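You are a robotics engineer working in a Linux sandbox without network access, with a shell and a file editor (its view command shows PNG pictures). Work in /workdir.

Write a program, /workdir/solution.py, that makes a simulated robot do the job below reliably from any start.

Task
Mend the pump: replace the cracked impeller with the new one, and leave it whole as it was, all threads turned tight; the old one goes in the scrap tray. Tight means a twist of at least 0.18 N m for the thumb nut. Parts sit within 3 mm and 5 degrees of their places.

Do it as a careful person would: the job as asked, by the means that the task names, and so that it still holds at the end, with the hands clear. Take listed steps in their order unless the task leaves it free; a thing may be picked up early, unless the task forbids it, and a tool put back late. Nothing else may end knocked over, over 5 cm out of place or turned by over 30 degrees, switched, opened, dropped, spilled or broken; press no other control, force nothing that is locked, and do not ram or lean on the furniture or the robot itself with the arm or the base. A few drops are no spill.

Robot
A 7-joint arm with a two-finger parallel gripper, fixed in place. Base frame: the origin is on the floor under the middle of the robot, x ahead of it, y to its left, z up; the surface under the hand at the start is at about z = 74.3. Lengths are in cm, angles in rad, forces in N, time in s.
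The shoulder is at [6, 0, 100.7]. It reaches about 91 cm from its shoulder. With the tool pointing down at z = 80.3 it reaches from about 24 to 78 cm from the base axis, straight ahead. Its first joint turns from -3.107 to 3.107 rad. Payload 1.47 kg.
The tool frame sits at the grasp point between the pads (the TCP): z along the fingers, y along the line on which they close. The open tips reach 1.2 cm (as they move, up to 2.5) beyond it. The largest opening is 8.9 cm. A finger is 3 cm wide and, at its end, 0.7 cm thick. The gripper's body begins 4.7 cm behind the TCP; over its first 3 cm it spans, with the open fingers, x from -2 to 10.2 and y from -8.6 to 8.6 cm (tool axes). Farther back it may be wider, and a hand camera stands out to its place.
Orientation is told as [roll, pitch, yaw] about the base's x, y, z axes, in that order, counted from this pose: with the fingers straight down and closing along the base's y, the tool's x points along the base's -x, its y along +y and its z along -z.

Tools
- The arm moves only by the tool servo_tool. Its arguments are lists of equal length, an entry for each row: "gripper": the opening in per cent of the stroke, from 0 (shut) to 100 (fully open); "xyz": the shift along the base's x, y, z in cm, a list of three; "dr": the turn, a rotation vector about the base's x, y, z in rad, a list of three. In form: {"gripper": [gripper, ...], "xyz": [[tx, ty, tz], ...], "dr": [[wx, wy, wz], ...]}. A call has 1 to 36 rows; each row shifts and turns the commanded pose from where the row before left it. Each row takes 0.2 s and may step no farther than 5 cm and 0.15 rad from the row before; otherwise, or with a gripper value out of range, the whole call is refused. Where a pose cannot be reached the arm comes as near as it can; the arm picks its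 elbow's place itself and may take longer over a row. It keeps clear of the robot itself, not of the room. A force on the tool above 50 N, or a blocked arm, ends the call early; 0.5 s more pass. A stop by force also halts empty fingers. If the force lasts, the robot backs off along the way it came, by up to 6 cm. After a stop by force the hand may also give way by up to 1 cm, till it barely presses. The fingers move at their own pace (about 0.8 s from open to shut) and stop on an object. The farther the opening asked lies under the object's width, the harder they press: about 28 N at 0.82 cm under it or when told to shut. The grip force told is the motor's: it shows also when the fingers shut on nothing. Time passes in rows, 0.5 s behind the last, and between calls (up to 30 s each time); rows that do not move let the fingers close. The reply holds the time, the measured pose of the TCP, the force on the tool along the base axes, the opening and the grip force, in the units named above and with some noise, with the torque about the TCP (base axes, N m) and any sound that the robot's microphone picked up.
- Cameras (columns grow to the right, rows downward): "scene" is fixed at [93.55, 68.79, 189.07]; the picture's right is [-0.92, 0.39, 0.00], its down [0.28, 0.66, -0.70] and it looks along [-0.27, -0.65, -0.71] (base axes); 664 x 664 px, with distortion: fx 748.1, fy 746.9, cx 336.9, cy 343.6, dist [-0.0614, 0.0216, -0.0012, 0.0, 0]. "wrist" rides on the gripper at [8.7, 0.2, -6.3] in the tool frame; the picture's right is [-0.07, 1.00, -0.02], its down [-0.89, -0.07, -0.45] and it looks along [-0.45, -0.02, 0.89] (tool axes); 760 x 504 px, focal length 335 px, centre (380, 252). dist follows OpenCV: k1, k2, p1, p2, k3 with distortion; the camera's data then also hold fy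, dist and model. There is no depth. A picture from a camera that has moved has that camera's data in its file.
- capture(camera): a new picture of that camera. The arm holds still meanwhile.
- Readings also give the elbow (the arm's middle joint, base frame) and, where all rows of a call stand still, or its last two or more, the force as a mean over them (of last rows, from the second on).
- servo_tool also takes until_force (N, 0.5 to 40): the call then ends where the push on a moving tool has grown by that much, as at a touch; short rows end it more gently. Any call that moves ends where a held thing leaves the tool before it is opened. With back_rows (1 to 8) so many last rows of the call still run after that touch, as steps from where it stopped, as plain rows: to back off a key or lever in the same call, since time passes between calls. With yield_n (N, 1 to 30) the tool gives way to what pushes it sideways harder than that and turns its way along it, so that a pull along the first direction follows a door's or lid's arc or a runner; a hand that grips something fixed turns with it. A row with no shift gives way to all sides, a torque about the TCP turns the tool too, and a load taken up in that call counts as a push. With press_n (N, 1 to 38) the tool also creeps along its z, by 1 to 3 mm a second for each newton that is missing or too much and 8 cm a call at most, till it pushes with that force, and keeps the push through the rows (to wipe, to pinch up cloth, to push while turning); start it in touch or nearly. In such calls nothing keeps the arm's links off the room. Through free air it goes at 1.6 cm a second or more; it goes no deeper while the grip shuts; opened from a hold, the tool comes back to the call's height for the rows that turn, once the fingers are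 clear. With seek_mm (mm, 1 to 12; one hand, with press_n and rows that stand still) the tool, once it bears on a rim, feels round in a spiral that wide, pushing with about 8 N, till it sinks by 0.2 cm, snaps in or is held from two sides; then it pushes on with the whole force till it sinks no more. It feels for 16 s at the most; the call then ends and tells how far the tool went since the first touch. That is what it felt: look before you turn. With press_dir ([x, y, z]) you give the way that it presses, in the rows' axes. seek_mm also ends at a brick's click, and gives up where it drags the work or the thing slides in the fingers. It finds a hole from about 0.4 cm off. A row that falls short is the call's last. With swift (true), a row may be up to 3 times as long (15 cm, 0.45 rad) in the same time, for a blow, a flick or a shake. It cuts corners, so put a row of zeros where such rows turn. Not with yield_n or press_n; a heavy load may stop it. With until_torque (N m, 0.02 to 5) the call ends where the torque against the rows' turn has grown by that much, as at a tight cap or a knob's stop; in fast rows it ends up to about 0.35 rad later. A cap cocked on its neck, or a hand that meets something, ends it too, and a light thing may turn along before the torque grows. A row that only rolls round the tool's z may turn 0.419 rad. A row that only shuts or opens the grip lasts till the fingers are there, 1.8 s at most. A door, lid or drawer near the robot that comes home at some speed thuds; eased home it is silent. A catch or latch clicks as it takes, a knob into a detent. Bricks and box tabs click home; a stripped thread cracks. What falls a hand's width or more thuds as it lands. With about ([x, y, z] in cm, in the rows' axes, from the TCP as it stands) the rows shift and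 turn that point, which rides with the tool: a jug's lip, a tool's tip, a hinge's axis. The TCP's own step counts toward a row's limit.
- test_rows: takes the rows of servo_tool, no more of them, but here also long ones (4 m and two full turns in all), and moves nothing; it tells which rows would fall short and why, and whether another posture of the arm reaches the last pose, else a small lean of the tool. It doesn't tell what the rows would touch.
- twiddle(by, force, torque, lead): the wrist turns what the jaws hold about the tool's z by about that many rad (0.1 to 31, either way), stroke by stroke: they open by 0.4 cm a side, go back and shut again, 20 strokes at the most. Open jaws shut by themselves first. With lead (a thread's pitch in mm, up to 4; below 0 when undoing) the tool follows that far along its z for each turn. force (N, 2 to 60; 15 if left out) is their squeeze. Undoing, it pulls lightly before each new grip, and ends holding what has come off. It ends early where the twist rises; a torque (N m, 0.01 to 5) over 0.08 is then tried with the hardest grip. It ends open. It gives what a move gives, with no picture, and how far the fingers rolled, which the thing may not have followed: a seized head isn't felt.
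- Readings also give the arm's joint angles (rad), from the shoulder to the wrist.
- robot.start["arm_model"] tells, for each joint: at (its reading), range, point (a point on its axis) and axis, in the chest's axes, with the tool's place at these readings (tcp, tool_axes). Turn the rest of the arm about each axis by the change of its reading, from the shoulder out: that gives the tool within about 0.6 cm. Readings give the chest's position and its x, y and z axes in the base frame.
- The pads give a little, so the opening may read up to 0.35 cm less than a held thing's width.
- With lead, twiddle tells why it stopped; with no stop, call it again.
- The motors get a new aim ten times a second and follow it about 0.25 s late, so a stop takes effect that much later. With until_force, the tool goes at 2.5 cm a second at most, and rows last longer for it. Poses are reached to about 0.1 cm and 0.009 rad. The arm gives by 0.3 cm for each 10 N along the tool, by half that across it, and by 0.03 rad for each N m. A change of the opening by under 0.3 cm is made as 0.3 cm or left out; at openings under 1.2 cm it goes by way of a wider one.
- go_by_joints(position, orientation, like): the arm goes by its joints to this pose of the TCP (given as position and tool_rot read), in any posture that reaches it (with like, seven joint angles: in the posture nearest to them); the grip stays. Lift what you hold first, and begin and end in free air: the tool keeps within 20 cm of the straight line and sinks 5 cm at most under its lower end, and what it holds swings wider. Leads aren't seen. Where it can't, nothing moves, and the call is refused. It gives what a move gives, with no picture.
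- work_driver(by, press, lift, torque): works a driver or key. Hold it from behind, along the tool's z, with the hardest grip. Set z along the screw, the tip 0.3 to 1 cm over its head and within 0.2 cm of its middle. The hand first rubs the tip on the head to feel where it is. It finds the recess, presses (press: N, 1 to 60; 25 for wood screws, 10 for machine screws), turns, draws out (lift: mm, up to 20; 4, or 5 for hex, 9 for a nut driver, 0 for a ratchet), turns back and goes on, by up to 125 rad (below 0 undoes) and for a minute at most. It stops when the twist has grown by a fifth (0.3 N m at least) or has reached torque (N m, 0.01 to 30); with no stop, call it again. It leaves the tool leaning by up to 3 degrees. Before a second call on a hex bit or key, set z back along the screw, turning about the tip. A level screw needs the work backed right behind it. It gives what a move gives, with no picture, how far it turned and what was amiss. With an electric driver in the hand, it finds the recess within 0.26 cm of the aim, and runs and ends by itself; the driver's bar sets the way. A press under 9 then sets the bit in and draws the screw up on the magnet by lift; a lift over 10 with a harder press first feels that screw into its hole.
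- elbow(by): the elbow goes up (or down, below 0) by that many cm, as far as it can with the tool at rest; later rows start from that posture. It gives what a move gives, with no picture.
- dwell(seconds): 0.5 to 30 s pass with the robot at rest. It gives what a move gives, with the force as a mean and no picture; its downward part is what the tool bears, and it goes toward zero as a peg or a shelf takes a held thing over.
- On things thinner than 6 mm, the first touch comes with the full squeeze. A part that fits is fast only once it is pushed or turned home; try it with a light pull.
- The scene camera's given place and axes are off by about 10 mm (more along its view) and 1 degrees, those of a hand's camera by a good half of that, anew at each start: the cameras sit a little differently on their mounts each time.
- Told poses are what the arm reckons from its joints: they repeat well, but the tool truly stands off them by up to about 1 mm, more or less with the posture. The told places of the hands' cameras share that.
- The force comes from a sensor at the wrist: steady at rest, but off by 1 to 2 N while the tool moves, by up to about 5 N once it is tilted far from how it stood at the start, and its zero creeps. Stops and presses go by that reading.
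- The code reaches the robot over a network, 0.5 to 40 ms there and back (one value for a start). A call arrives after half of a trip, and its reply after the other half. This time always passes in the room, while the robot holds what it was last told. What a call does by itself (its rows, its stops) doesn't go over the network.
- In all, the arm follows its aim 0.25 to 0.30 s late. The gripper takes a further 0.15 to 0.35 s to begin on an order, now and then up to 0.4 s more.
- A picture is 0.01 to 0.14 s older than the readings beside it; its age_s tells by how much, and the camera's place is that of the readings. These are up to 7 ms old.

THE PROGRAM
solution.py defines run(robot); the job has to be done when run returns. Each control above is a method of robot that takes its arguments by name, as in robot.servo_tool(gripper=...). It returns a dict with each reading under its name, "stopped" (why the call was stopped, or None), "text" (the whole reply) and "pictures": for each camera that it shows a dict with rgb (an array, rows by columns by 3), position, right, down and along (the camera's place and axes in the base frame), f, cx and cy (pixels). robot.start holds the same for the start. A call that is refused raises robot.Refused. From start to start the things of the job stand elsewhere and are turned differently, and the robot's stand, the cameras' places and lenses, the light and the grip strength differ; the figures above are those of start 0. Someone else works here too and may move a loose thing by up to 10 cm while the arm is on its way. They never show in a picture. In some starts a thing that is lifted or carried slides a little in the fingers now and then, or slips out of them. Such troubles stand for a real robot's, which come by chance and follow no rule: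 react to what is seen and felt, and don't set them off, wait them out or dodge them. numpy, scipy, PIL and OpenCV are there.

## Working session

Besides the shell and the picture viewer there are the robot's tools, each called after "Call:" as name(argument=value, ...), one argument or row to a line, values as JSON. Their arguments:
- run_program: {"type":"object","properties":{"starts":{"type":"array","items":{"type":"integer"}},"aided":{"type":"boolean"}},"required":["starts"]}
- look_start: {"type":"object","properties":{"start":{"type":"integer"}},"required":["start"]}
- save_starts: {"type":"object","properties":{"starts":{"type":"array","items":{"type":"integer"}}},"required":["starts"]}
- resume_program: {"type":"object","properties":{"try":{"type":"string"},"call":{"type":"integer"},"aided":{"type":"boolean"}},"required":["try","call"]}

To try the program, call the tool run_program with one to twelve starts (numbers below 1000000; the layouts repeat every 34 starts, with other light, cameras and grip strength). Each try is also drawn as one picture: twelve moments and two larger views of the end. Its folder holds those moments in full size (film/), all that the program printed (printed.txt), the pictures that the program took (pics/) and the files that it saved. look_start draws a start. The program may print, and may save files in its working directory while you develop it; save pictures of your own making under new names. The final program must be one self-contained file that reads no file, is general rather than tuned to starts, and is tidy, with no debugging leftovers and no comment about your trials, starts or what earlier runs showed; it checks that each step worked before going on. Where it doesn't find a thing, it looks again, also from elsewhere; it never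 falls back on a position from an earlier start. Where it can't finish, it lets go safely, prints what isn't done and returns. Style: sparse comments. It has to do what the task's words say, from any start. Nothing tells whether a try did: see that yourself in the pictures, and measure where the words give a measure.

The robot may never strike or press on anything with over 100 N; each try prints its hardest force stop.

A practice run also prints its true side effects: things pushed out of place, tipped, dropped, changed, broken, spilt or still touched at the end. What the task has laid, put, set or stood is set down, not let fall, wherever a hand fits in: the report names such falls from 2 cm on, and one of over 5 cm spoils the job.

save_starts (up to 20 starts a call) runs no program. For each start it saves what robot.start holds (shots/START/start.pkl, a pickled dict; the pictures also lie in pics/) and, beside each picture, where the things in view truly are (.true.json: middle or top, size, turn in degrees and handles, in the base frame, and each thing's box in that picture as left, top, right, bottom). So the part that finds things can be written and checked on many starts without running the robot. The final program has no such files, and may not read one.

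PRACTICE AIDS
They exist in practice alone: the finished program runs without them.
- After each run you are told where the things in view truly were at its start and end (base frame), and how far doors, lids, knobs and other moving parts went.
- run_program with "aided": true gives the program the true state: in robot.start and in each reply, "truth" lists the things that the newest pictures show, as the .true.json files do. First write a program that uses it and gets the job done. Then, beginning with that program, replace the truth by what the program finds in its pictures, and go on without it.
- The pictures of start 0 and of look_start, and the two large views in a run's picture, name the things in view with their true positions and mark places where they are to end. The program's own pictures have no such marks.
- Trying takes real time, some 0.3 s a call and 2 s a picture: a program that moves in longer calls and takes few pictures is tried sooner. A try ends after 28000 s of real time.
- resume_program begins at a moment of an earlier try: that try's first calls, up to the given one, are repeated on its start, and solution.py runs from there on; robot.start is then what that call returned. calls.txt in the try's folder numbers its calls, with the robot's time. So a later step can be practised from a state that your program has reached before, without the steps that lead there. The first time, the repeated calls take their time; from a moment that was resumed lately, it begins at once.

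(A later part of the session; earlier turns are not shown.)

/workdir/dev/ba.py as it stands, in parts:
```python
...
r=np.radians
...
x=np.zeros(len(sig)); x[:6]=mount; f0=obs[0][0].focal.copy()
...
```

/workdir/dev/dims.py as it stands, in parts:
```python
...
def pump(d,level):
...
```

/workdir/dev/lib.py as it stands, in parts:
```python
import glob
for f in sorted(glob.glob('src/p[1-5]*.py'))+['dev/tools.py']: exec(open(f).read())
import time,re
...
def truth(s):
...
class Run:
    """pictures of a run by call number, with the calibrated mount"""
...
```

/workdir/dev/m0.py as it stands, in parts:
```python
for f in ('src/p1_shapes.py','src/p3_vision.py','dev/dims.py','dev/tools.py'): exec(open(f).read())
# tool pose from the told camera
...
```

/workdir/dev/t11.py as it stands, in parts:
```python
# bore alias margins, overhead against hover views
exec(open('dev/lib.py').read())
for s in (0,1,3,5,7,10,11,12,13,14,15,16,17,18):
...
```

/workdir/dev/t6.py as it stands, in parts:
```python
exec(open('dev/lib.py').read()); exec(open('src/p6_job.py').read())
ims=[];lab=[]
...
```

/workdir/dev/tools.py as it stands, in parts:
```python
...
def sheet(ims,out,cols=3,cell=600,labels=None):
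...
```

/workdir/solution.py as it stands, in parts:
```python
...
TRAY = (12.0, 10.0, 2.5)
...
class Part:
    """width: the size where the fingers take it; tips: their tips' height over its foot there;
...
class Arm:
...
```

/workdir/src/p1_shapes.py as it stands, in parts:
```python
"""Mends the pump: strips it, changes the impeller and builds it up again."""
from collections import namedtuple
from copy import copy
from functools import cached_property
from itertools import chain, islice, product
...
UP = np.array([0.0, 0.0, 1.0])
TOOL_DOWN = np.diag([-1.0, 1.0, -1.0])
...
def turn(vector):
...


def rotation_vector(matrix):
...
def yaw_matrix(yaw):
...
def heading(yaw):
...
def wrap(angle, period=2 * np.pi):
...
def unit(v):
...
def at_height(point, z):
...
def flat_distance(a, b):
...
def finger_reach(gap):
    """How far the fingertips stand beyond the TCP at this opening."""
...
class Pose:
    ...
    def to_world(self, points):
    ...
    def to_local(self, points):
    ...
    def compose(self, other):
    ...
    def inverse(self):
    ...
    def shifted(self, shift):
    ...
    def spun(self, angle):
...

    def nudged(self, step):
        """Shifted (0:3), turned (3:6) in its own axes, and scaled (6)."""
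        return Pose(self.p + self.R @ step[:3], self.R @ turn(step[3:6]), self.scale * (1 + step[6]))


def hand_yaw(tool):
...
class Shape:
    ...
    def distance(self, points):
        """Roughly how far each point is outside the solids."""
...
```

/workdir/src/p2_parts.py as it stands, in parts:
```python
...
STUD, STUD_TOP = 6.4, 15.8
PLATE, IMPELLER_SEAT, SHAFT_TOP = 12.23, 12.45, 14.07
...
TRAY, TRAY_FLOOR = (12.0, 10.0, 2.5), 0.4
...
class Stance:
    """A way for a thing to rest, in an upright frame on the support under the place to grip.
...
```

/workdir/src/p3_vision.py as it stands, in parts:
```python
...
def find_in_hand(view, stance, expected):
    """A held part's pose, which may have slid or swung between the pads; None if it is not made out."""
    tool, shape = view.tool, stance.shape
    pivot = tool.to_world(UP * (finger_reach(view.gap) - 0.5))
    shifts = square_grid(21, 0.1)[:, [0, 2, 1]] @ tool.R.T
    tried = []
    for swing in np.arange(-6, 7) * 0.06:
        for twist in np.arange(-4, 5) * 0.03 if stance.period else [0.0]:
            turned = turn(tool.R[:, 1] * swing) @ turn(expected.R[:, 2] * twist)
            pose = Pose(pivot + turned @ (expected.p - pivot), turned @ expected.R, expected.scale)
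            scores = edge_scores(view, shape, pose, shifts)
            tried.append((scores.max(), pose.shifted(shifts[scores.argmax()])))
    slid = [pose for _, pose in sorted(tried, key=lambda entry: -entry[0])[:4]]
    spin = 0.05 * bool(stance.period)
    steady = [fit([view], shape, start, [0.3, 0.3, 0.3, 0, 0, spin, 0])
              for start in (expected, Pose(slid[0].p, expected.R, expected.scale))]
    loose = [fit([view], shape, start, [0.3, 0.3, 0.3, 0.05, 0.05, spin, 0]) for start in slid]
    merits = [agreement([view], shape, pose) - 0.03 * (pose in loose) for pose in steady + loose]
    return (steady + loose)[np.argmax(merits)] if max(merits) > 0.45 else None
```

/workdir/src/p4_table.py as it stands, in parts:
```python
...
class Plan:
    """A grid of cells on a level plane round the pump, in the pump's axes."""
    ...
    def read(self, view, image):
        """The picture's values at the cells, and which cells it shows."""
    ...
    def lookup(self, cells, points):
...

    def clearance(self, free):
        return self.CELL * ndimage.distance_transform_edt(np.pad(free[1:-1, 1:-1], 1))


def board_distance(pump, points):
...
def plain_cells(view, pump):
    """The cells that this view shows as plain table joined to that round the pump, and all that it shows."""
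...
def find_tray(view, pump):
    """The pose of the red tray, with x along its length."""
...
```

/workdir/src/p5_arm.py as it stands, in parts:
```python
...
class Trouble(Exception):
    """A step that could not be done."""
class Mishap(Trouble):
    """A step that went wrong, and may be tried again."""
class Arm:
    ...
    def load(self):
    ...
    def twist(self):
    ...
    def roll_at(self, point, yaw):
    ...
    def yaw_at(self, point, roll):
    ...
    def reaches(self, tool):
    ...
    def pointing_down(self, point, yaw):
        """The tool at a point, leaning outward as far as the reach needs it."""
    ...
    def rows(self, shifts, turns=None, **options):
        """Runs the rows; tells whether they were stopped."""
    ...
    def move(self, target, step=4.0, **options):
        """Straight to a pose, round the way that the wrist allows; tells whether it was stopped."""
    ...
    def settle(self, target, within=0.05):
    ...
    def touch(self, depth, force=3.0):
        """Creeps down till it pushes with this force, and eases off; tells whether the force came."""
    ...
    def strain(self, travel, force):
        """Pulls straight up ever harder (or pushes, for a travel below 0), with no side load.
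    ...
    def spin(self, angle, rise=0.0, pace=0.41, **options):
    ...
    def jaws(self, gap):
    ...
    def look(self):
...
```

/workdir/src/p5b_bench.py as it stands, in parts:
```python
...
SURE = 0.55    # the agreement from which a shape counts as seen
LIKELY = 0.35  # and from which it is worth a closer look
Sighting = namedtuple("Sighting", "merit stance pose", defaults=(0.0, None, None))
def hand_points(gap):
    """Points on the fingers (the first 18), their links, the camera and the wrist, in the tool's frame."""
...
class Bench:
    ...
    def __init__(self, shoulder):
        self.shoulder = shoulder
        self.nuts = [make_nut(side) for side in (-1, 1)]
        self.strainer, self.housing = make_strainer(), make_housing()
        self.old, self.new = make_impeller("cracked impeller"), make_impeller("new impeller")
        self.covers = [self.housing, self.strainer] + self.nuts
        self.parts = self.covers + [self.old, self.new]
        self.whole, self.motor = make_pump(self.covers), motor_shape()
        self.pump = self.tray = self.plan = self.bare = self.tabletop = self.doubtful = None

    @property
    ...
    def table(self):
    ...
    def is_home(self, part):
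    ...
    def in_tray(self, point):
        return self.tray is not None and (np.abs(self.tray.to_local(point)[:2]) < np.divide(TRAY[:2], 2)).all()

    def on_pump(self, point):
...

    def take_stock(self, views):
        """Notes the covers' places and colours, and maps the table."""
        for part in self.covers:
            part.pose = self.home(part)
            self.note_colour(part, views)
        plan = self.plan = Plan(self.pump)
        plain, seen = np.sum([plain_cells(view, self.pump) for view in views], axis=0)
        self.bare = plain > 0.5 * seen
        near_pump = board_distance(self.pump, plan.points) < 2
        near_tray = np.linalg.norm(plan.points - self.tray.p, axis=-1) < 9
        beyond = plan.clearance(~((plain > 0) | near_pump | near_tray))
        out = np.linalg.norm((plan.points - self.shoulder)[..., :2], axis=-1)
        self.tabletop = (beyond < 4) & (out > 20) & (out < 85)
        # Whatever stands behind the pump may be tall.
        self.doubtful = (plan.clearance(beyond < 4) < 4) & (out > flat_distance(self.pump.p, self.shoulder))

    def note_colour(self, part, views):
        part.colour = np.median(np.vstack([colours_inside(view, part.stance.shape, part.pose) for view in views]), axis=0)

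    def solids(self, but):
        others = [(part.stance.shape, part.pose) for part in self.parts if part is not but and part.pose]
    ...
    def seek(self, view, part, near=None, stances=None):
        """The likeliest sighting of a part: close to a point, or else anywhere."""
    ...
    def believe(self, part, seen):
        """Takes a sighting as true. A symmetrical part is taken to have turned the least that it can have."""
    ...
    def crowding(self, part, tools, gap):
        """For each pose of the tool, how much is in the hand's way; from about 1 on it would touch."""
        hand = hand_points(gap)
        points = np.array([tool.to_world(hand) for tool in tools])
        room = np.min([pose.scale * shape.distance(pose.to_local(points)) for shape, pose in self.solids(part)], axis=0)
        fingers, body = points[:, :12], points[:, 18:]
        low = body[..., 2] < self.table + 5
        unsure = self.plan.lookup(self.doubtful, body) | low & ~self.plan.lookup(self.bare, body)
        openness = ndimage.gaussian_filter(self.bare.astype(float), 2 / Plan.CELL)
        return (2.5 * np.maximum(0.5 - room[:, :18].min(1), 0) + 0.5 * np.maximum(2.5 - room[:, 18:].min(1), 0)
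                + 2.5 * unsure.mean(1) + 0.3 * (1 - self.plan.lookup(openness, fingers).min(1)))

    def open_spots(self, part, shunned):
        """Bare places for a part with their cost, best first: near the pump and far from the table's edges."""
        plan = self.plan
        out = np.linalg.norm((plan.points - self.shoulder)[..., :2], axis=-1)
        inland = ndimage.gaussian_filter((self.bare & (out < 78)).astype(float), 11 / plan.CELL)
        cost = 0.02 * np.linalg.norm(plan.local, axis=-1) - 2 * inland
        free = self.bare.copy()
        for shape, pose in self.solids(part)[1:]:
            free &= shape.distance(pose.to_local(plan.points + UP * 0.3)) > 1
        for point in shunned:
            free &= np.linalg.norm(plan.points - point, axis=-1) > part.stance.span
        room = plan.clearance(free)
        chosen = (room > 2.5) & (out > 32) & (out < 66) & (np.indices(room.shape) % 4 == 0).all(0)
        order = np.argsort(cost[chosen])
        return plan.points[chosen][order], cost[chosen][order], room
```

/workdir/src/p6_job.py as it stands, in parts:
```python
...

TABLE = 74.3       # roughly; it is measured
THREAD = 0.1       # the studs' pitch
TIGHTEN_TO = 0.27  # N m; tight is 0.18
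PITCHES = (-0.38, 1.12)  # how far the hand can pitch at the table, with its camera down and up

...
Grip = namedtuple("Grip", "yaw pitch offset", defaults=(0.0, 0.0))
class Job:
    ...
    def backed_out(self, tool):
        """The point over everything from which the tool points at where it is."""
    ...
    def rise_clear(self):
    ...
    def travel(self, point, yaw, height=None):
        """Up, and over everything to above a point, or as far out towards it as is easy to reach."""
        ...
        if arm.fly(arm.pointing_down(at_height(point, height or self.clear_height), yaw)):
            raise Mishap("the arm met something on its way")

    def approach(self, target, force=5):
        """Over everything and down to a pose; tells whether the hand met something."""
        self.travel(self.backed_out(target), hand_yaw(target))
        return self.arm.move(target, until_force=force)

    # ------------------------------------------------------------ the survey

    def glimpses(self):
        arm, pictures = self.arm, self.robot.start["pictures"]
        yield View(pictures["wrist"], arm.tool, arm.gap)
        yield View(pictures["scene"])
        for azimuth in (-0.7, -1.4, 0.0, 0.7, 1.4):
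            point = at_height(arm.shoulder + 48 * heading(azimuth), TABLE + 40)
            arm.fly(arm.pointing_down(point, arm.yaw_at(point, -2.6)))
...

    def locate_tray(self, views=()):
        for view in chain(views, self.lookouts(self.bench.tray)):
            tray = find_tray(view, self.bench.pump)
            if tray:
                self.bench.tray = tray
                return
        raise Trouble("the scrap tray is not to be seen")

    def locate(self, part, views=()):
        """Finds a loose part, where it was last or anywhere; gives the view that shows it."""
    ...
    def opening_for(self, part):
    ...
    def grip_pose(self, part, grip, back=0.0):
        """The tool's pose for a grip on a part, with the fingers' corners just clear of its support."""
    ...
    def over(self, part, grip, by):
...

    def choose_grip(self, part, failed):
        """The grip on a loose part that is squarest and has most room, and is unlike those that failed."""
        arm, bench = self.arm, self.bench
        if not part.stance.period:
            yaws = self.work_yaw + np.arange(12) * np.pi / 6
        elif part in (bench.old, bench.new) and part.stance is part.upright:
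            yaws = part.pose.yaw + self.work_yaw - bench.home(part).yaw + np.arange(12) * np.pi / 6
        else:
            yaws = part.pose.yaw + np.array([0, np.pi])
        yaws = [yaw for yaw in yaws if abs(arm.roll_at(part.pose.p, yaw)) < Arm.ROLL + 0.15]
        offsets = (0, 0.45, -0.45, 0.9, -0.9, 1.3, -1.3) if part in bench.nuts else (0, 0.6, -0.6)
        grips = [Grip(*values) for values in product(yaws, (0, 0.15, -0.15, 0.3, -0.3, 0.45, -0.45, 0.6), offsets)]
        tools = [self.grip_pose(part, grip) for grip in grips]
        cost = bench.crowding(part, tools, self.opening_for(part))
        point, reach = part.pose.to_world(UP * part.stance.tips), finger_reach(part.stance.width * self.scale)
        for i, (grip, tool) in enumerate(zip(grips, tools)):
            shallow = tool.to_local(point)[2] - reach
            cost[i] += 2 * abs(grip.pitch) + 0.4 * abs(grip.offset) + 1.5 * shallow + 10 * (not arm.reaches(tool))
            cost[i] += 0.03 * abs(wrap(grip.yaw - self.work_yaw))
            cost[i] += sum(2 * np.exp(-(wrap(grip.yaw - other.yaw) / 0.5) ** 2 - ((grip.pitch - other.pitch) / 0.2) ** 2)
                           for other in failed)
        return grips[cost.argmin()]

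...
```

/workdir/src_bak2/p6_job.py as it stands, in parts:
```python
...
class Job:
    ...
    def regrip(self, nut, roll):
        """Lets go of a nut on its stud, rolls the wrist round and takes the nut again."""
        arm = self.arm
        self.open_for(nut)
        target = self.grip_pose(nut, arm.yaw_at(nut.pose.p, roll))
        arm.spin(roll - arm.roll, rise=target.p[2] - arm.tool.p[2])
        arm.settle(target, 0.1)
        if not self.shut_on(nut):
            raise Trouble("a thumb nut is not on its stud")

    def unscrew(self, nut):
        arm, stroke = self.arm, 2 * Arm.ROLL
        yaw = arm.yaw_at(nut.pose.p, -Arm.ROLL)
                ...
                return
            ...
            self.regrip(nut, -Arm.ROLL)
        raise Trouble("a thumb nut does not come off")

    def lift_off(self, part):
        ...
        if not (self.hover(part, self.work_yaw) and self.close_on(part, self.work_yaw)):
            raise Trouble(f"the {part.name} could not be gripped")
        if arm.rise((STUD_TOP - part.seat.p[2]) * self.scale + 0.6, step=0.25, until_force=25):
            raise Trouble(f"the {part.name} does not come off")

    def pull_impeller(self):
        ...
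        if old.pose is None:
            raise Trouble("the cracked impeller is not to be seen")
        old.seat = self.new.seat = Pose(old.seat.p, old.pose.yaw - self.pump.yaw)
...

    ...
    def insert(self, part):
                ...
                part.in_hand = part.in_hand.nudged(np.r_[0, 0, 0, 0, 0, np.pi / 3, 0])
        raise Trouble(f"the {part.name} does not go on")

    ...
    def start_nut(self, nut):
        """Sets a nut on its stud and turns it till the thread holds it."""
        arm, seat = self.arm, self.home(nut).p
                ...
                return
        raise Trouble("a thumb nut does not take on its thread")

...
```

```bash
cd /workdir; python - <<'PYEOF'
import re
def sub(f,a,b):
    s=open(f).read(); assert s.count(a)==1,(f,a,s.count(a)); open(f,'w').write(s.replace(a,b))
f='src/p1_shapes.py'
sub(f,"from collections import namedtuple\n","from collections import namedtuple\nfrom contextlib import suppress\n")
sub(f,"    def nudged(self, step):","""    def swung(self, rotation, pivot):
        return Pose(pivot + rotation @ (self.p - pivot), rotation @ self.R, self.scale)

    def nudged(self, step):""")
f='src/p3_vision.py'
sub(f,"""            turned = turn(tool.R[:, 1] * swing) @ turn(expected.R[:, 2] * twist)
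            pose = Pose(pivot + turned @ (expected.p - pivot), turned @ expected.R, expected.scale)
""","""            pose = expected.swung(turn(tool.R[:, 1] * swing) @ turn(expected.R[:, 2] * twist), pivot)
""")
f='src/p5b_bench.py'
sub(f,"        self.pump = self.tray = self.plan = self.bare = self.tabletop = self.doubtful = None\n",
"        self.pump = self.tray = self.plan = None\n        self.bare = self.openness = self.tabletop = self.doubtful = self.spot_cost = None\n")
s=open(f).read()
a=s.index("    def take_stock"); b=s.index("    def note_colour")
s=s[:a]+'''    def take_stock(self, views):
        """Notes the covers' places and colours, and maps the table."""
        for part in self.covers:
            part.pose = self.home(part)
            self.note_colour(part, views)
        plan = self.plan = Plan(self.pump)
        plain, seen = np.sum([plain_cells(view, self.pump) for view in views], axis=0)
        self.bare = plain > 0.5 * seen
        self.openness = plan.share(self.bare, 2)
        out = plan.distance(self.shoulder)
        known = (plain > 0) | (board_distance(self.pump, plan.points) < 2) | (plan.distance(self.tray.p) < 9)
        known = plan.clearance(~known) < 4
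        self.tabletop = known & (out > 20) & (out < 85)
        # Whatever stands behind the pump may be tall.
        self.doubtful = (plan.clearance(known) < 4) & (out > flat_distance(self.pump.p, self.shoulder))
        # Parts are best laid near the pump and far from the table's edges.
        cost = 0.02 * plan.distance(self.pump.p) - 2 * plan.share(self.bare & (out < 78), 11)
        self.spot_cost = np.where((out > 32) & (out < 66), cost, np.inf)

'''+s[b:]
s=s.replace("        openness = ndimage.gaussian_filter(self.bare.astype(float), 2 / Plan.CELL)\n","").replace("self.plan.lookup(openness, fingers)","self.plan.lookup(self.openness, fingers)")
a=s.index("    def open_spots")
s=s[:a]+'''    def open_spots(self, part, shunned):
        """The best bare places for a part, and the room round each cell of the plan."""
        plan, free = self.plan, self.bare & (self.plan.distance(self.tray.p) > 8)
        for shape, pose in self.solids(part):
            free &= shape.distance(pose.to_local(plan.points + UP * 0.3)) > 1
        for point in shunned:
            free &= plan.distance(point) > part.stance.span
        room = plan.clearance(free)
        chosen = (room > 2 + min(part.stance.span, 3)) & (np.indices(room.shape) % 4 == 0).all(0)
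        chosen &= np.isfinite(self.spot_cost)
        if not chosen.any():
            raise Trouble(f"there is no room to set the {part.name} down")
        return plan.points[chosen][np.argsort(self.spot_cost[chosen])[:150]], room


'''
open(f,'w').write(s)
f='src/p4_table.py'
sub(f,"    def clearance(self, free):","""    def distance(self, point):
        return np.linalg.norm((self.points - point)[..., :2], axis=-1)

    def share(self, cells, radius):
        return ndimage.gaussian_filter(cells.astype(float), radius / self.CELL)

    def clearance(self, free):""")
f='src/p6_job.py'
s=open(f).read()
a=s.index("    def approach(self"); b=s.index("    # ------------------------------------------------------------ the survey")
s=s[:a]+'''    def approach(self, target):
        """To a pose, from over everything unless it is at hand; tells whether the hand met something."""
        offset = self.arm.tool.inverse().compose(target)
        if np.hypot(*offset.p[:2]) > 2.5 or np.linalg.norm(rotation_vector(offset.R)) > 0.3:
            self.travel(self.backed_out(target), hand_yaw(target))
        return self.arm.move(target, until_force=6)

'''+s[b:]
s=s[:s.index("    def choose_grip(self")]
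open(f,'w').write(s)
PYEOF
cat > src/p6b_job.py <<'PYEOF'
    def grip_yaws(self, part):
        if not part.stance.period:
            yaws = self.work_yaw + np.arange(12) * np.pi / 6
        elif part in self.bench.impellers and part.stance is part.upright:
            yaws = self.handy_yaw(part) + np.arange(12) * np.pi / 6
        else:
            yaws = part.pose.yaw + np.array([0, np.pi])
        return [yaw for yaw in yaws if abs(self.arm.roll_at(part.pose.p, yaw)) < Arm.ROLL + 0.15]

    def handy_yaw(self, part):
        """The hand's yaw on a loose part that comes to the working yaw at the pump."""
        if part.stance is part.upright and part.stance.period:
            return self.work_yaw + part.pose.yaw - self.bench.home(part).yaw
        return self.work_yaw

    def choose_grip(self, part, failed):
        """The grip on a loose part that is squarest and has most room, and is unlike those that failed."""
        arm, bench = self.arm, self.bench
        pitches = (0, 0.15, -0.15, 0.3, -0.3, 0.45, -0.45, 0.6)
        offsets = (0, 0.45, -0.45, 0.9, -0.9, 1.3, -1.3) if part in bench.nuts else (0, 0.6, -0.6)
        grips = [Grip(*values) for values in product(self.grip_yaws(part), pitches, offsets)]
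        tools = [self.grip_pose(part, grip) for grip in grips]
        cost = bench.crowding(part, tools, self.opening_for(part))
        point, reach = part.pose.to_world(UP * part.stance.tips), finger_reach(part.stance.width * self.scale)
        handy = self.handy_yaw(part)
        for i, (grip, tool) in enumerate(zip(grips, tools)):
            shallow = tool.to_local(point)[2] - reach
            cost[i] += 2 * abs(grip.pitch) + 0.4 * abs(grip.offset) + 1.5 * shallow + 10 * (not arm.reaches(tool))
            cost[i] += 0.04 * part.stance.span * abs(wrap(grip.yaw - handy))
            for other in failed:
                cost[i] += 2 * np.exp(-(wrap(grip.yaw - other.yaw) / 0.5) ** 2 - ((grip.pitch - other.pitch) / 0.2) ** 2)
        return grips[cost.argmin()]

    def hover(self, part, grip):
        """Brings the open fingers just over a part; tells whether they got there."""
        self.arm.jaws(self.opening_for(part))
        return not self.approach(self.over(part, grip, 1.0))

    def look_closely(self, part):
        """From just over a part, sees how it lies; tells whether it is there."""
        seen = self.bench.seek(self.arm.look(), part, part.pose.p)
        if seen.merit < LIKELY:
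            part.misses.append(part.pose.p)
            return False
        self.bench.believe(part, seen)
        return True

    def come_over(self, part, failed):
        """Finds a loose part and brings the fingers just over it; gives the grip that they are set for."""
        self.locate(part)
        for _ in range(8):
            stance, pose, grip = part.stance, part.pose, self.choose_grip(part, failed)
            if not self.hover(part, grip):
                failed.append(grip)
                self.locate(part)
            elif not self.look_closely(part):
                self.locate(part)
            elif part.stance is stance and flat_distance(part.pose.p, pose.p) < 1:
                alike = min(stance.period / len(stance.aliases), np.pi)
                turned = wrap(part.pose.yaw - pose.yaw, alike) if alike else 0.0
                if abs(turned) < 0.15:
                    return grip._replace(yaw=grip.yaw + turned)
        raise Mishap(f"the hand can't get at the {part.name}")

    def close_on(self, part, grip):
        """From just over a part, takes it; tells whether the fingers hold it."""
        arm, target = self.arm, self.grip_pose(part, grip)
        arm.settle(self.over(part, grip, 0.4), 0.1)
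        if not arm.move(target, step=0.3, until_force=4):
            arm.settle(target)
        elif arm.tool.p[2] - target.p[2] < 0.45:
            arm.rise(0.15)
        else:
            return False
        return self.shut_on(part)

    def shut_on(self, part):
        arm = self.arm
        arm.jaws(0)
        if not 0.5 < arm.gap / (part.stance.width * self.scale) < 1.2:
            arm.jaws(self.opening_for(part))
            return False
        pose = part.pose if part.stance.period else part.pose.spun(arm.yaw - part.pose.yaw)
        held = arm.tool.inverse().compose(pose)
        # The pads set the part's axis square to the line on which they close.
        squaring = turn(np.cross(held.R[:, 2], unit(held.R[:, 2] * [1, 0, 1])))
        arm.held, part.in_hand = part, held.swung(squaring, UP * (finger_reach(arm.gap) - 0.5))
        return True

    def check_grip(self, part):
        """Sees how the part sits in the fingers now."""
        view = self.arm.look()
        pose = find_in_hand(view, part.stance, view.tool.compose(part.in_hand))
        if pose:
            part.in_hand = view.tool.inverse().compose(pose)

    def is_square(self, part):
        """Whether the part is so held that it can be fitted."""
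        tilt = np.pi - part.in_hand.tilt
        if part.stance is not part.upright:
            return False
        if part in self.bench.nuts:
            return tilt < 0.1
        tool = self.seat_pose(part)
        return tilt < 0.2 and abs(self.arm.roll_at(tool.p, hand_yaw(tool))) < Arm.ROLL + 0.2

    def check_square(self, part):
        self.check_grip(part)
        if not self.is_square(part):
            raise Mishap(f"the {part.name} has shifted in the fingers")

    def pick(self, part, to_fit):
        """Finds a part and takes it up; upright and squarely, if it is to be fitted."""
        failed = []
        for _ in range(12):
            grip = self.come_over(part, failed)
            if self.bench.is_home(part):
                self.unseat(part)
            elif to_fit and not failed and self.can_turn(part):
                if not self.turn_over(part):
                    failed.append(grip._replace(pitch=PITCHES[1]))
                continue
            elif self.close_on(part, grip):
                self.arm.rise(0.6, step=0.4)
                self.back_off(3)
            else:
                failed.append(grip)
                continue
            if not to_fit or self.is_square(part):
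                return
            self.park(part)
            failed.clear()
        raise Trouble(f"the {part.name} could not be picked up")

    # ------------------------------------------------------------ righting a toppled part

    def turning_yaws(self, point):
        """The yaws at which the hand pitches across the arm, where the wrist is freest."""
        return [self.arm.yaw_at(point, side * np.pi / 2 + more) for side in (-1, 1) for more in (0, 0.25, -0.25)]

    def turning_poses(self, part, pose):
        """The tool's poses for taking a toppled part pitched one way, and laying it down pitched the other."""
        stance, width = part.stance, part.stance.width * self.scale
        lay = PITCHES[0] - 0.085 * max(stance.span - 1.5, 0)
        take, margin = min(PITCHES[1], lay + stance.tilt), 0.17 * width
        pivot = np.array([margin - 1.5, 0, finger_reach(width) - margin])
        low = max(stance.waist * self.scale, 0.15 + margin * (np.sin(take) + np.cos(take)))
        poses = []
        for pitch, height in ((take, low), (lay, stance.span * self.scale)):
            turned = yaw_matrix(pose.yaw) @ TOOL_DOWN @ turn([0, pitch, 0])
            poses.append(Pose(pose.p + height * UP - turned @ pivot, turned))
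        return poses

    def turning_cost(self, part, poses):
        arm = self.arm
        tools = [tool for pose in poses for tool in self.turning_poses(part, pose)]
        cost = self.bench.crowding(part, tools, self.opening_for(part)) + [10 * (not arm.reaches(tool)) for tool in tools]
        askew = np.array([abs(abs(arm.roll_at(pose.p, pose.yaw)) - np.pi / 2) for pose in poses])
        return cost.reshape(-1, 2).max(1) + 3 * np.maximum(askew - 0.3, 0)

    def can_turn(self, part):
        """Whether the part is toppled and has room to be turned where it lies."""
        if part.stance is part.upright:
            return False
        yaws = [part.pose.yaw] if part.stance.period else self.turning_yaws(part.pose.p)
        poses = [part.pose.spun(yaw - part.pose.yaw) for yaw in yaws]
        cost = self.turning_cost(part, poses)
        part.pose = poses[cost.argmin()]
        return cost.min() < 0.8 and part.pose.p[2] < self.bench.table + 0.3

    def turn_over(self, part):
        """Turns a toppled part by up to a quarter turn towards upright; tells whether it did."""
        arm, stance = self.arm, part.stance
        take, lay = self.turning_poses(part, part.pose)
        self.travel(part.pose.p, part.pose.yaw)
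        if arm.move(take.shifted(UP * (stance.height + 2)), until_force=12):
            return False
        arm.settle(take.shifted(UP * (stance.height + 0.5)), 0.1)
        if arm.touch(stance.height + 1.0, 4):
            arm.rise(0.15)
        if arm.tool.p[2] - take.p[2] > 0.5 or not self.shut_on(part):
            arm.rise(stance.height + 2)
            return False
        arm.rise(stance.span + 1, step=0.7)
        arm.move(lay.shifted(UP * 2), step=0.5)
        arm.touch(3.5)
        left = stance.tilt - arm.tool.compose(part.in_hand).tilt
        point = at_height(arm.tool.compose(part.in_hand).to_world(UP * stance.waist), part.pose.p[2])
        arm.jaws(self.opening_for(part))
        part.stance = min(part.stances, key=lambda other: abs(other.tilt - left))
        part.pose = Pose(point, part.pose.yaw, self.scale)
        arm.rise(stance.span + 2.5, step=0.5)
        return True

    # ------------------------------------------------------------ setting a part down

    def carrying(self, part, point, yaw):
        """The tool's pose for holding a part level at a point, leaning only where the reach needs it."""
        turned = Pose(point, yaw_matrix(yaw) @ TOOL_DOWN).compose(part.in_hand).yaw
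        tool = Pose(point, turned, self.scale).compose(part.in_hand.inverse())
        return tool.swung(self.arm.pointing_down(tool.p, 0.0).R @ TOOL_DOWN, point)

    def lowest(self, part, tool):
        foot = tool.compose(part.in_hand).to_world(part.stance.shape.rows[:, :3] * [1, 1, 0])
        return min(foot[:, 2].min(), tool.to_world(hand_points(self.arm.gap))[:, 2].min())

    def placing_cost(self, part, tools):
        cost = self.bench.crowding(part, tools, self.opening_for(part))
        for i, tool in enumerate(tools):
            yaw = hand_yaw(tool)
            cost[i] += 0.05 * abs(wrap(yaw - self.work_yaw)) + 10 * (abs(self.arm.roll_at(tool.p, yaw)) > Arm.ROLL - 0.1)
        return cost

    def choose_spot(self, part, shunned):
        """A bare place for the held part and the hand's yaw there; for a toppled one, with room to turn it."""
        bench, upright = self.bench, part.stance is part.upright
        points, room = bench.open_spots(part, shunned)
        level_yaws = self.work_yaw + np.arange(8) * np.pi / 4
        spots = [(point, yaw) for point in points for yaw in (level_yaws if upright else self.turning_yaws(point))]
        tools = [self.carrying(part, point, yaw) for point, yaw in spots]
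        poses = [tool.compose(part.in_hand) for tool in tools]
        outlines = np.array([pose.to_world(part.stance.shape.rows[::6, :3]) for pose in poses])
        cost = bench.plan.lookup(bench.spot_cost, np.array([point for point, _ in spots]))
        cost += 2 * np.maximum(2.5 - bench.plan.lookup(room, outlines).min(1), 0) + self.placing_cost(part, tools)
        if not upright:
            cost += 2 * self.turning_cost(part, poses)
        return spots[cost.argmin()]

    def back_off(self, by):
        self.arm.move(self.arm.tool.shifted(-by * self.arm.tool.R[:, 2]), step=0.7)

    def let_go(self, part):
        arm = self.arm
        pose = arm.tool.compose(part.in_hand)
        part.pose = Pose(pose.p, pose.yaw, self.scale)
        arm.jaws(self.opening_for(part))
        self.back_off(finger_reach(arm.gap) - part.in_hand.to_world(UP * part.stance.height)[2] + 1)

    def set_down(self, part, point, yaw, slack):
        """Lowers the part till it stands; keeps hold of it if it meets something more than slack too soon."""
        arm = self.arm
        self.travel(self.backed_out(self.carrying(part, point, yaw)), yaw)
        self.check_grip(part)
        target = self.carrying(part, point, yaw)
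        above = target.shifted(UP * (point[2] + 1.2 - self.lowest(part, target)))
        if (arm.move(above, until_force=5) or arm.touch(3.5)) and self.lowest(part, arm.tool) - point[2] < slack:
            self.let_go(part)
            return True
        return False

    def park(self, part):
        shunned = []
        for slack in (0.6, 0.6, 1.2, 2.0):
            point, yaw = self.choose_spot(part, shunned)
            if self.set_down(part, point, yaw, slack):
                return
            shunned.append(point)
        raise Trouble(f"the {part.name} could not be set down")

    def free_hand(self):
        part = self.arm.held
        if part:
            part.pose = self.arm.tool.compose(part.in_hand)
            if self.bench.is_home(part):
                self.let_go(part)
            else:
                self.park(part)

PYEOF
cat > src/p6c_job.py <<'PYEOF'
    # ------------------------------------------------------------ stripping the pump

    def entry(self, part):
        """How far over its seat a part meets the shaft or the studs."""
        return ((SHAFT_TOP if part in self.bench.impellers else STUD_TOP) - part.seat.p[2]) * self.scale

    def take_seated(self, part, yaw):
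        part.pose = self.bench.home(part)
        if not (self.hover(part, Grip(yaw)) and self.close_on(part, Grip(yaw))):
            raise Mishap(f"the {part.name} could not be gripped")

    def regrip(self, nut, roll):
        """Lets go of a nut on its stud, rolls the wrist round and takes the nut again."""
        arm = self.arm
        arm.jaws(self.opening_for(nut))
        target = self.grip_pose(nut, Grip(arm.yaw_at(nut.pose.p, roll)))
        if flat_distance(arm.tool.p, target.p) > 0.3:
            arm.settle(self.grip_pose(nut, Grip(arm.yaw)), 0.1)
        arm.spin(roll - arm.roll, rise=target.p[2] - arm.tool.p[2])
        arm.settle(target, 0.1)
        if not self.shut_on(nut):
            raise Mishap("a thumb nut is not on its stud")

    def unscrew(self, nut):
        arm, stroke = self.arm, 2 * Arm.ROLL
        rise = THREAD * stroke / (2 * np.pi)
        self.take_seated(nut, arm.yaw_at(nut.pose.p, -Arm.ROLL))
        for _ in range(16):
            arm.spin(stroke, rise)
            if arm.strain(0.35, 4):
                arm.rise(2.0, step=0.5)
                return
            nut.pose = nut.pose.shifted(UP * rise)
            self.regrip(nut, -Arm.ROLL)
        raise Trouble("a thumb nut does not come off")

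    def pull_off(self, part):
        arm = self.arm
        self.take_seated(part, self.work_yaw)
        free = arm.tool.p[2] + self.entry(part) + 0.2
        if part in self.bench.impellers or arm.rise(free - arm.tool.p[2], step=0.25, until_force=15):
            if not arm.strain(max(free - arm.tool.p[2], 0.2), 40):
                raise Mishap(f"the {part.name} does not come off")
        arm.rise(1.0, step=0.3)

    def unseat(self, part):
        if part in self.bench.nuts:
            self.unscrew(part)
        else:
            self.pull_off(part)

    def take_off(self, part):
        bench = self.bench
        self.free_hand()
        if part.in_hand is None:
            self.unseat(part)
        else:
            self.come_over(part, [])
            if not bench.on_pump(part.pose.p) and not bench.in_tray(part.pose.p):
                return
            self.pick(part, to_fit=False)
        self.park(part)

    def read_shaft(self):
        """Sees by the old impeller's bore how the shaft is turned."""
        bench, old = self.bench, self.bench.old
        for yaw in self.work_yaw + np.array([0.0, 0.8, -0.8]):
            old.pose = bench.home(old)
            self.hover(old, Grip(yaw))
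            view = self.arm.look()
            seen = bench.seek(view, old, old.pose.p, [old.upright])
            if seen.merit > SURE:
                old.seat = bench.new.seat = Pose(old.seat.p, seen.pose.yaw - bench.pump.yaw)
                old.pose = bench.home(old)
                bench.note_colour(old, [view])
                return
        raise Trouble("the cracked impeller is not to be seen")

    def scrap(self, part):
        bench = self.bench
        self.free_hand()
        if part.in_hand is None:
            self.read_shaft()
            self.unseat(part)
        else:
            self.pick(part, to_fit=False)
        for slack in (1.0, 1.0, 1.5, 2.0):
            self.locate_tray()
            point, yaws = bench.tray.p + UP * TRAY_FLOOR, self.work_yaw + np.arange(12) * np.pi / 6
            cost = self.placing_cost(part, [self.carrying(part, point, yaw) for yaw in yaws])
            if self.set_down(part, point, yaws[cost.argmin()], slack):
                self.locate(part, [self.locate_tray()])
                break
        if self.arm.held or not bench.in_tray(part.pose.p):
            raise Mishap(f"the {part.name} is not in the tray")

    # ------------------------------------------------------------ building it up

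    def seat_pose(self, part):
        """The tool's pose that holds the part on its seat. An impeller fits either way round."""
        turns = (0.0, np.pi) if part in self.bench.impellers else (0.0,)
        poses = [self.bench.home(part).spun(angle).compose(part.in_hand.inverse()) for angle in turns]
        return min(poses, key=lambda tool: abs(self.arm.roll_at(tool.p, hand_yaw(tool))))

    def insert(self, part):
        """Lowers a part onto the studs or the shaft, trying round about where it does not go on."""
        arm, entry, keyed = self.arm, self.entry(part), part in self.bench.impellers
        force, enough = (18, entry - 0.65) if keyed else (4, 0.28)
        self.travel(self.bench.pump.p, hand_yaw(self.seat_pose(part)))
        self.check_square(part)
        arm.move(self.seat_pose(part).shifted(UP * (entry + 1.2)), until_force=5)
        for attempt in range(8):
            self.check_square(part)
            target = self.seat_pose(part).shifted(0.09 * np.sqrt(attempt) * heading(2.4 * attempt))
            arm.settle(target.shifted(UP * (entry + 0.6)), 0.1)
            arm.settle(target.shifted(UP * (entry + 0.25)), 0.04)
            arm.touch(entry + 0.7)
            if arm.tool.p[2] - target.p[2] > 0.2:
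                arm.strain(target.p[2] + 0.15 - arm.tool.p[2], force)
            left = arm.tool.p[2] - target.p[2]
            if left < enough:
                self.let_go(part)
                return
            arm.rise(entry + 1.0 - left + 0.03 * force, step=0.4)
        raise Mishap(f"the {part.name} does not go on")

    def press_home(self, part, force):
        """Pushes on a fitted part's top with the shut fingers, and feels that it is right down."""
        arm, home = self.arm, self.bench.home(part)
        rim = 1.6 * (part is self.bench.housing) * arm.tool.R[:, 1]
        top = home.to_world(UP * part.upright.height) + at_height(rim, finger_reach(0))
        arm.jaws(0)
        arm.settle(arm.pointing_down(at_height(top, arm.tool.p[2]), arm.yaw), 0.1)
        for _ in range(3):
            met = arm.touch(arm.tool.p[2] - top[2] + 0.6)
            if met and force:
                arm.strain(-2.0, force)
            left = arm.tool.p[2] - top[2]
            arm.rise(1.5)
            if met and abs(left) < 0.25:
                part.pose = home
                return
        raise Mishap(f"the {part.name} is not right down on its seat")

    def start_nut(self, nut):
        """Sets a nut on its stud and turns it till the thread holds it."""
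        arm, seat = self.arm, self.bench.home(nut).p
        yaw, tip = arm.yaw_at(seat, Arm.ROLL), seat + UP * self.entry(nut)
        for attempt in range(6):
            self.travel(seat, yaw)
            arm.move(self.carrying(nut, tip + UP * 1.0, yaw), until_force=5)
            self.check_square(nut)
            target = self.carrying(nut, tip + 0.07 * np.sqrt(attempt) * heading(2.4 * attempt), yaw)
            arm.settle(target.shifted(UP * 0.3), 0.04)
            arm.touch(1.2)
            arm.rise(-0.2)
            axis = arm.tool.compose(nut.in_hand).p - arm.tool.p
            arm.spin(-5.2, -THREAD, pace=0.146, about=axis.tolist(), until_torque=0.12)
            height = arm.tool.compose(nut.in_hand).p[2]
            if not arm.strain(0.35, 5):
                nut.pose = Pose(at_height(seat, height), 0.0, self.scale)
                return
        self.rise_clear()
        raise Mishap("a thumb nut does not take on its thread")

    def run_down(self, nut):
        arm, stroke = self.arm, 2 * Arm.ROLL
        for _ in range(14):
            self.regrip(nut, Arm.ROLL)
            stopped = arm.spin(-stroke, -THREAD * stroke / (2 * np.pi), pace=0.25, until_torque=0.1)
            nut.pose = nut.pose.shifted(-UP * THREAD * (Arm.ROLL - arm.roll) / (2 * np.pi))
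            if stopped and nut.pose.p[2] - self.bench.home(nut).p[2] < 0.3:
                break
        self.let_go(nut)

    def put_on(self, part, force):
        self.free_hand()
        self.pick(part, to_fit=True)
        if part in self.bench.nuts:
            self.start_nut(part)
            self.run_down(part)
        else:
            self.insert(part)
        self.press_home(part, force)

    def tighten(self, nut):
        """Turns a nut till it has twice stood the full twist."""
        arm, stood = self.arm, 0
        self.free_hand()
        self.take_seated(nut, arm.yaw_at(nut.pose.p, 1.5))
        for torque in np.repeat(TWISTS, 4):
            arm.spin(-3.4, pace=0.1, until_torque=float(torque))
            stood += "torque" in str(arm.reading["stopped"])
            if stood == 2:
                self.let_go(nut)
                return
            self.regrip(nut, 1.5)
        raise Mishap("a thumb nut does not come tight")

    # ------------------------------------------------------------ all of it

    def steps(self):
        bench = self.bench
        nuts = list(zip(("first", "second"), bench.nuts))
        return ([("find the pump, the new impeller and the tray", self.survey)]
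                + [(f"take off the {which} thumb nut", partial(self.take_off, nut)) for which, nut in nuts]
                + [("take off the strainer", partial(self.take_off, bench.strainer)),
                   ("take off the housing", partial(self.take_off, bench.housing)),
                   ("put the cracked impeller in the tray", partial(self.scrap, bench.old)),
                   ("fit the new impeller", partial(self.put_on, bench.new, 36)),
                   ("fit the housing", partial(self.put_on, bench.housing, 8)),
                   ("fit the strainer", partial(self.put_on, bench.strainer, 8))]
                + [(f"screw on the {which} thumb nut", partial(self.put_on, nut, 0)) for which, nut in nuts]
                + [(f"tighten the {which} thumb nut", partial(self.tighten, nut)) for which, nut in nuts])

    def withdraw(self):
        for step in (self.free_hand, self.rise_clear):
            with suppress(Trouble, self.robot.Refused):
                step()


def persist(step):
    for _ in range(7):
        with suppress(Mishap):
            return step()
    return step()


def run(robot):
    job = Job(robot)
    steps = job.steps()
    try:
        while steps:
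            persist(steps[0][1])
            steps.pop(0)
        print("The pump is mended, and the cracked impeller is in the scrap tray.")
    except (Trouble, robot.Refused) as trouble:
        print(f"Stopped: {trouble}. Not done: {'; '.join(name for name, _ in steps)}.")
    job.withdraw()
PYEOF
python - <<'PYEOF'
def sub(f,a,b):
    s=open(f).read(); assert s.count(a)==1,(f,a,s.count(a)); open(f,'w').write(s.replace(a,b))
sub('/workdir/src/p1_shapes.py',"import cached_property","import cached_property, partial")
sub('/workdir/src/p6_job.py','''TABLE = 74.3       # roughly; it is measured
THREAD = 0.1       # the studs' pitch
TIGHTEN_TO = 0.27  # N m; tight is 0.18
''','''TABLE = 74.3             # roughly; it is measured
THREAD = 0.1             # the studs' pitch
TWISTS = (0.27, 0.23)    # N m: aimed at, and made do with where the pads slip; tight is 0.18
''')
sub('/workdir/src/p5b_bench.py',"        self.parts = self.covers + [self.old, self.new]\n","        self.impellers = [self.old, self.new]\n        self.parts = self.covers + self.impellers\n")
PYEOF
```

```text
(no output)
```

```bash
cd /workdir; python - <<'PYEOF'
def sub(f,a,b):
    s=open(f).read(); assert s.count(a)==1,(f,a,s.count(a)); open(f,'w').write(s.replace(a,b))
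sub('src/p6_job.py','''    def locate_tray(self, views=()):
''','''    def locate_tray(self, views=()):
        """Finds the tray; gives the view that shows it."""
''')
sub('src/p6_job.py',"                self.bench.tray = tray\n                return\n","                self.bench.tray = tray\n                return view\n")
sub('src/p6b_job.py',"failed.append(grip._replace(pitch=PITCHES[1]))","failed.append(Grip(part.pose.yaw, PITCHES[1]))")
sub('src/p5b_bench.py',"        return self.tray is not None and (np.abs(self.tray.to_local(point)[:2]) < np.divide(TRAY[:2], 2)).all()","        return (np.abs(self.tray.to_local(point)) < np.multiply(TRAY, [0.42, 0.42, 0.8])).all()")
sub('src/p6c_job.py','''        else:
            self.pick(part, to_fit=False)
        for slack''','''        else:
            try:
                self.pick(part, to_fit=False)
            except Trouble:
                if self.arm.held or not bench.in_tray(part.pose.p):
                    raise
                return
        for slack''')
PYEOF
cat > dev/tail.py <<'PYEOF'


import pickle,time,sys,traceback,base64,zlib,json
LOG=open('log.txt','w',buffering=1)
def log(*a): print(*a,file=LOG)
SKIP=('t','position','tool_rot','wrist_force','ft_torque','finger_gap','gripper_force','joint angles','elbow','chest position','chest axes',"joints allow a turn about the tool's z of",'mean force','stops so far')
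class Spy:
    def __init__(s,r): s.r=r; s.start=r.start; s.Refused=r.Refused; s.n=0
    def __getattr__(s,name):
        def f(**k):
            try: l=getattr(s.r,name)(**k)
            except s.Refused as e: log('  REFUSED',name,str(e)[:150]); raise
            s.n+=1
            if name=='capture': log('  #%d capture'%s.n); return l
            if 'position' not in l: log('  #%d'%s.n,name,l['text']); return l
            o={a[-6:]:np.round(b,2).tolist() for a,b in k.items() if a not in('gripper','xyz','dr','like','orientation')}
            d=np.round(np.r_[np.sum(k['xyz'],0),np.sum(k['dr'],0)[2]],2).tolist() if 'xyz' in k else ''
            log('  #%d'%s.n,name[:5],len(k.get('xyz',[])),d,o or '','t',l['t'],'p',l['position'],'r',l['tool_rot'],'F',l['wrist_force'],'T',l['ft_torque'][2],'gap',l['finger_gap'],l['gripper_force'],'q',np.round(l['joint angles'],1).tolist(),[x[:110] for x in l['text'].split('\n') if x.split(':')[0] not in SKIP] or '')
            return l
        return f
Pose.__repr__=lambda s:'<%s yaw %.1f tilt %.1f s %.3f>'%(s.p.round(2).tolist(),np.degrees(s.yaw),np.degrees(s.tilt),s.scale)
Part.__repr__=lambda s:s.name+('' if not s.seat.p[0] else 'AB'[int(s.seat.p[0]>0)])
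Stance.__repr__=lambda s:'st%.2f'%s.tilt
Grip.__repr__=lambda s:'G(%.2f,%.2f,%.2f)'%s
Sighting.__repr__=lambda s:'%.2f %s %s'%s
def enc(x,parts):
    if isinstance(x,Pose): return ('P',x.p,x.R,x.scale)
    if isinstance(x,Part): return ('T',parts.index(x))
    if isinstance(x,Stance): return ('S',[(i,p.stances.index(x)) for i,p in enumerate(parts) if x in p.stances][0])
    if isinstance(x,dict): return ('D',[(enc(k,parts),enc(v,parts)) for k,v in x.items()])
    if isinstance(x,(list,tuple,set)): return ('L',type(x).__name__,[enc(v,parts) for v in x])
    if isinstance(x,np.ndarray) and x.size>999 and x.dtype==float: x=np.round(x*128).astype(np.float16)/128
    return ('V',x)
def dec(x,parts):
    if x[0]=='P': return Pose(*x[1:])
    if x[0]=='T': return parts[x[1]]
    if x[0]=='S': return parts[x[1][0]].stances[x[1][1]]
    if x[0]=='D': return {dec(k,parts):dec(v,parts) for k,v in x[1]}
    if x[0]=='L': return dict(list=list,tuple=tuple,set=set)[x[1]](dec(v,parts) for v in x[2])
    return x[1].astype(float) if getattr(x[1],'dtype',0)==np.float16 else x[1]
def dump(j):
    P=j.bench.parts; keep=lambda o,skip:enc({k:v for k,v in vars(o).items() if k not in skip and not isinstance(v,Shape)},P)
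    st=dict(step=STEP[0],bench=keep(j.bench,('whole','plan')),arm=keep(j.arm,('robot','reading')),parts=[keep(p,()) for p in P])
    open('state_%d.bin'%j.robot.n,'wb').write(zlib.compress(pickle.dumps(st)))
def restore(robot,blob,n):
    st=pickle.loads(zlib.decompress(base64.b64decode(blob))); spy=Spy(robot); spy.n=n
    if 'position' not in spy.start: spy.start=spy.dwell(seconds=0.5)
    spy.start=dict(spy.start,pictures={'wrist':dict(rgb=np.zeros((9,9,3)),position=[0,0,0],right=[1,0,0],down=[0,1,0],along=[0,0,1],f=1,cx=1,cy=1)})
    j=RealJob(spy); P=j.bench.parts; vars(j.bench).update(dec(st['bench'],P)); vars(j.arm).update(dec(st['arm'],P)); j.bench.plan=Plan(j.bench.pump)
    for p,s in zip(P,st['parts']): vars(p).update(dec(s,P))
    FIRST[0]=st['step']
    return j
STEP=[0]; FIRST=[0]; RealJob=Job
def sh(x): return x.round(2).tolist() if isinstance(x,np.ndarray) else round(float(x),2) if isinstance(x,float) else '' if isinstance(x,View) else [sh(y) for y in x if not isinstance(y,View)] if type(x) in (list,tuple) else x
def trace(cls,name):
    f=getattr(cls,name)
    def g(self,*a,**k):
        if name not in RESULT: log('>',name,*map(sh,a),'@',self.robot.n)
        if name in SAVE: dump(self)
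        t=time.process_time(); r=f(self,*a,**k); t=time.process_time()-t
        if name in RESULT: log('<',name,*map(sh,a),'=',sh(r),'(%.1fs)'%t if t>1 else '',Pose([0,0,0],TOOL_DOWN).compose(a[0].in_hand) if name=='check_grip' else '')
        if name=='survey': log('< survey',self.bench.pump,self.arm.mount.round(3),'tray',self.bench.tray,'new',self.bench.new.pose)
        return r
    setattr(cls,name,g)
RESULT=('seek','choose_spot','check_grip','choose_grip','can_turn','hover','close_on','set_down','is_square')
SAVE=('unseat','park','come_over','insert','start_nut','tighten','press_home','turn_over','scrap','withdraw')
for _n in SAVE+RESULT+('survey','run_down','locate'): trace(Job if hasattr(Job,_n) else Bench,_n)
_steps=Job.steps
def _logged(self):
    def wrapstep(i,name,step):
        def g():
            STEP[0]=i; log('=== STEP',i,name,'@',self.robot.n)
            try: step()
            except Trouble as e: log('!!!',type(e).__name__,e); print('#%d'%self.robot.n,'step',i,e); raise
        return name,g
    return [wrapstep(i,*s) for i,s in enumerate(_steps(self))][FIRST[0]:]
Job.steps=_logged
real_run=run
PYEOF
cat > dev/x1.py <<'PYEOF'
def run(robot):
    global Job
    if 'BLOB' in globals():
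        Job=lambda r: restore(r,BLOB,CALL); real_run(robot)
    else: real_run(Spy(robot))
PYEOF
cat > dev/build.sh <<'EOF'
#!/bin/bash
# build.sh tail-file [state-file]
cd /workdir; export LC_ALL=C
cat src/p[1-6]*.py dev/tail.py > solution.py
if [ -n "$2" ]; then echo "BLOB='$(base64 -w0 $2)'; CALL=$(basename $2 .bin | cut -d_ -f2)" >> solution.py; fi
cat $1 >> solution.py
(cd /tmp && python -c "import runpy; runpy.run_path('/workdir/solution.py')")
EOF
cat > dev/short.sh <<'EOF'
#!/bin/bash
sed -E 's/ r \[[^]]*\]//; s/ q3,7 [-0-9.]+ [-0-9.]+//; s/ q \[[^]]*\]//; s/ t [0-9.]+//; s/servo //; s/stopped in row ([0-9]+): the (force on the tool|push|torque)[^]]*/ST\1/; s/(gap [0-9.]+) [0-9.]+/\1/; s/, /,/g; s/ +/ /g' | cut -c1-${1:-170}
EOF
dev/build.sh dev/x1.py; LC_ALL=C cat src/p[1-6]*.py > /tmp/clean.py; python -m pyflakes /tmp/clean.py 2>&1 | head; wc /tmp/clean.py; LC_ALL=C ls src; tail -8 src/p6_job.py; grep -h "nut over seat" runs/020_*/log.txt | tr '\n' ' '
```

```text
python3.13: No module named pyflakes
 1729  8913 78515 /tmp/clean.py
p1_shapes.py
p2_parts.py
p3_vision.py
p4_table.py
p5_arm.py
p5b_bench.py
p6_job.py
p6b_job.py
p6c_job.py
        turned = self.arm.pointing_down(point + UP * 3, grip.yaw).R @ turn([0, grip.pitch, 0])
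        dip = abs(turned[2, 0]) * 1.5 + turned[2, 0] * grip.offset + abs(turned[2, 1]) * (width / 2 + 1.2)
        point = point + UP * max(dip + 0.12 - stance.tips * self.scale, 0)
        return Pose(point - turned @ [grip.offset, 0, finger_reach(width) + back], turned)

    def over(self, part, grip, by):
        return self.grip_pose(part, grip, (part.stance.height - part.stance.tips) * self.scale + by)

nut over seat [0.   0.   0.03] nut over seat [0. 0. 0.] nut over seat [0.   0.   0.07] nut over seat [0.   0.   0.04] nut over seat [0.   0.   0.04] nut over seat [0.   0.   0.02] nut over seat [0.   0.   0.05] nut over seat [0.   0.   0.12] nut over seat [0.   0.   0.04] nut over seat [ 0.    0.   -0.09] nut over seat [0.   0.   0.06] nut over seat [0.   0.   0.02] nut over seat [ 0.    0.   -0.05] nut over seat [ 0.    0.   -0.18] nut over seat [0.   0.   0.02] nut over seat [ 0.    0.   -0.02] 
```

```bash
cd /workdir; sed -i "s#src/p\[1-5\]\*.py#src/p[1-6]*.py#" dev/lib.py; cat >> dev/lib.py <<'PYEOF'
class Fake:
    def __init__(s,start): s.start=pickle.load(open(f'shots/{start%34}/start.pkl','rb'))
def surveyed(r):
    j=Job(Fake(r.start)); b=j.bench; b.pump=r.pump; V=[r.view(n) for n in list(r.caps)[:8]][::-1]
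    for v in V+[r.view(n) for n in list(r.caps)[8:] if 'wrist' in r.caps[n][0]]*0:
        b.tray=b.tray or find_tray(v,b.pump)
    b.take_stock(V); return j,V
Stance.__repr__=lambda s:'st%.2f'%s.tilt
Sighting.__repr__=lambda s:'%.2f %s %s'%s
PYEOF
cat > dev/t12.py <<'PYEOF'
exec(open('dev/lib.py').read())
from multiprocessing import Pool
def one(a):
    r=Run(*a); j,V=surveyed(r); b=j.bench; t=time.process_time()
    j.lookouts=lambda near=None: iter(())
    v=j.locate(b.new,V); T=truth(r.start)['new impeller']
    msg='%s new err %.2f view %d %.1fs'%(a,flat_distance(b.new.pose.p,T['centre']),V.index(v),time.process_time()-t)
    im=np.zeros(b.bare.shape+(3,)); c=np.zeros(b.bare.shape+(1,))
    for v in V: x,s=b.plan.read(v,v.rgb); im+=x*s[...,None]; c+=s[...,None]
    im=im/np.maximum(c,1); im[~b.bare]*=0.55; im=cv2.resize(im.astype(np.uint8),None,fx=3,fy=3)
    def px(p): q=(b.plan.frame.to_local(p)[:2]+50)*6+1; return int(q[1]),int(q[0])
    for part in b.nuts+[b.strainer,b.housing]:
        t=time.process_time()
        part.in_hand=j.grip_pose(part,Grip(j.work_yaw)).inverse().compose(part.pose); p,yaw=j.choose_spot(part,[])
        tool=j.carrying(part,p,yaw); part.pose=tool.compose(part.in_hand)
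        msg+=' | %s d%.0f r%.0f yaw%.1f c%.2f %.1fs'%(part.name[0],flat_distance(p,b.pump.p),flat_distance(p,b.shoulder),wrap(yaw-j.work_yaw),j.placing_cost(part,[tool])[0],time.process_time()-t)
        for q in part.pose.to_world(part.stance.shape.rows[:,:3]): cv2.circle(im,px(q),1,(0,0,255),-1)
    cv2.circle(im,px(b.shoulder),66*6,(0,255,0),1)
    return msg,im
A=[(21,s) for s in (0,2,4,8,9,11,12,14,16,17,18,25)]+[(20,s) for s in (1,3,5,7,10,13,15)]
with Pool(2) as P: R=P.map(one,A)
for m,_ in R: print(m)
sheet([i for _,i in R],'v/spots.png',5,380,[a[1] for a in A])
PYEOF
time python dev/t12.py
```

```text
Traceback (most recent call last):
  File "/workdir/dev/t12.py", line 1, in <module>
    exec(open('dev/lib.py').read())
    ~~~~^^^^^^^^^^^^^^^^^^^^^^^^^^^
  File "<string>", line 2, in <module>
  File "<string>", line 1
    def grip_yaws(self, part):
IndentationError: unexpected indent

real	0m0.422s
user	0m0.552s
sys	0m0.058s
```

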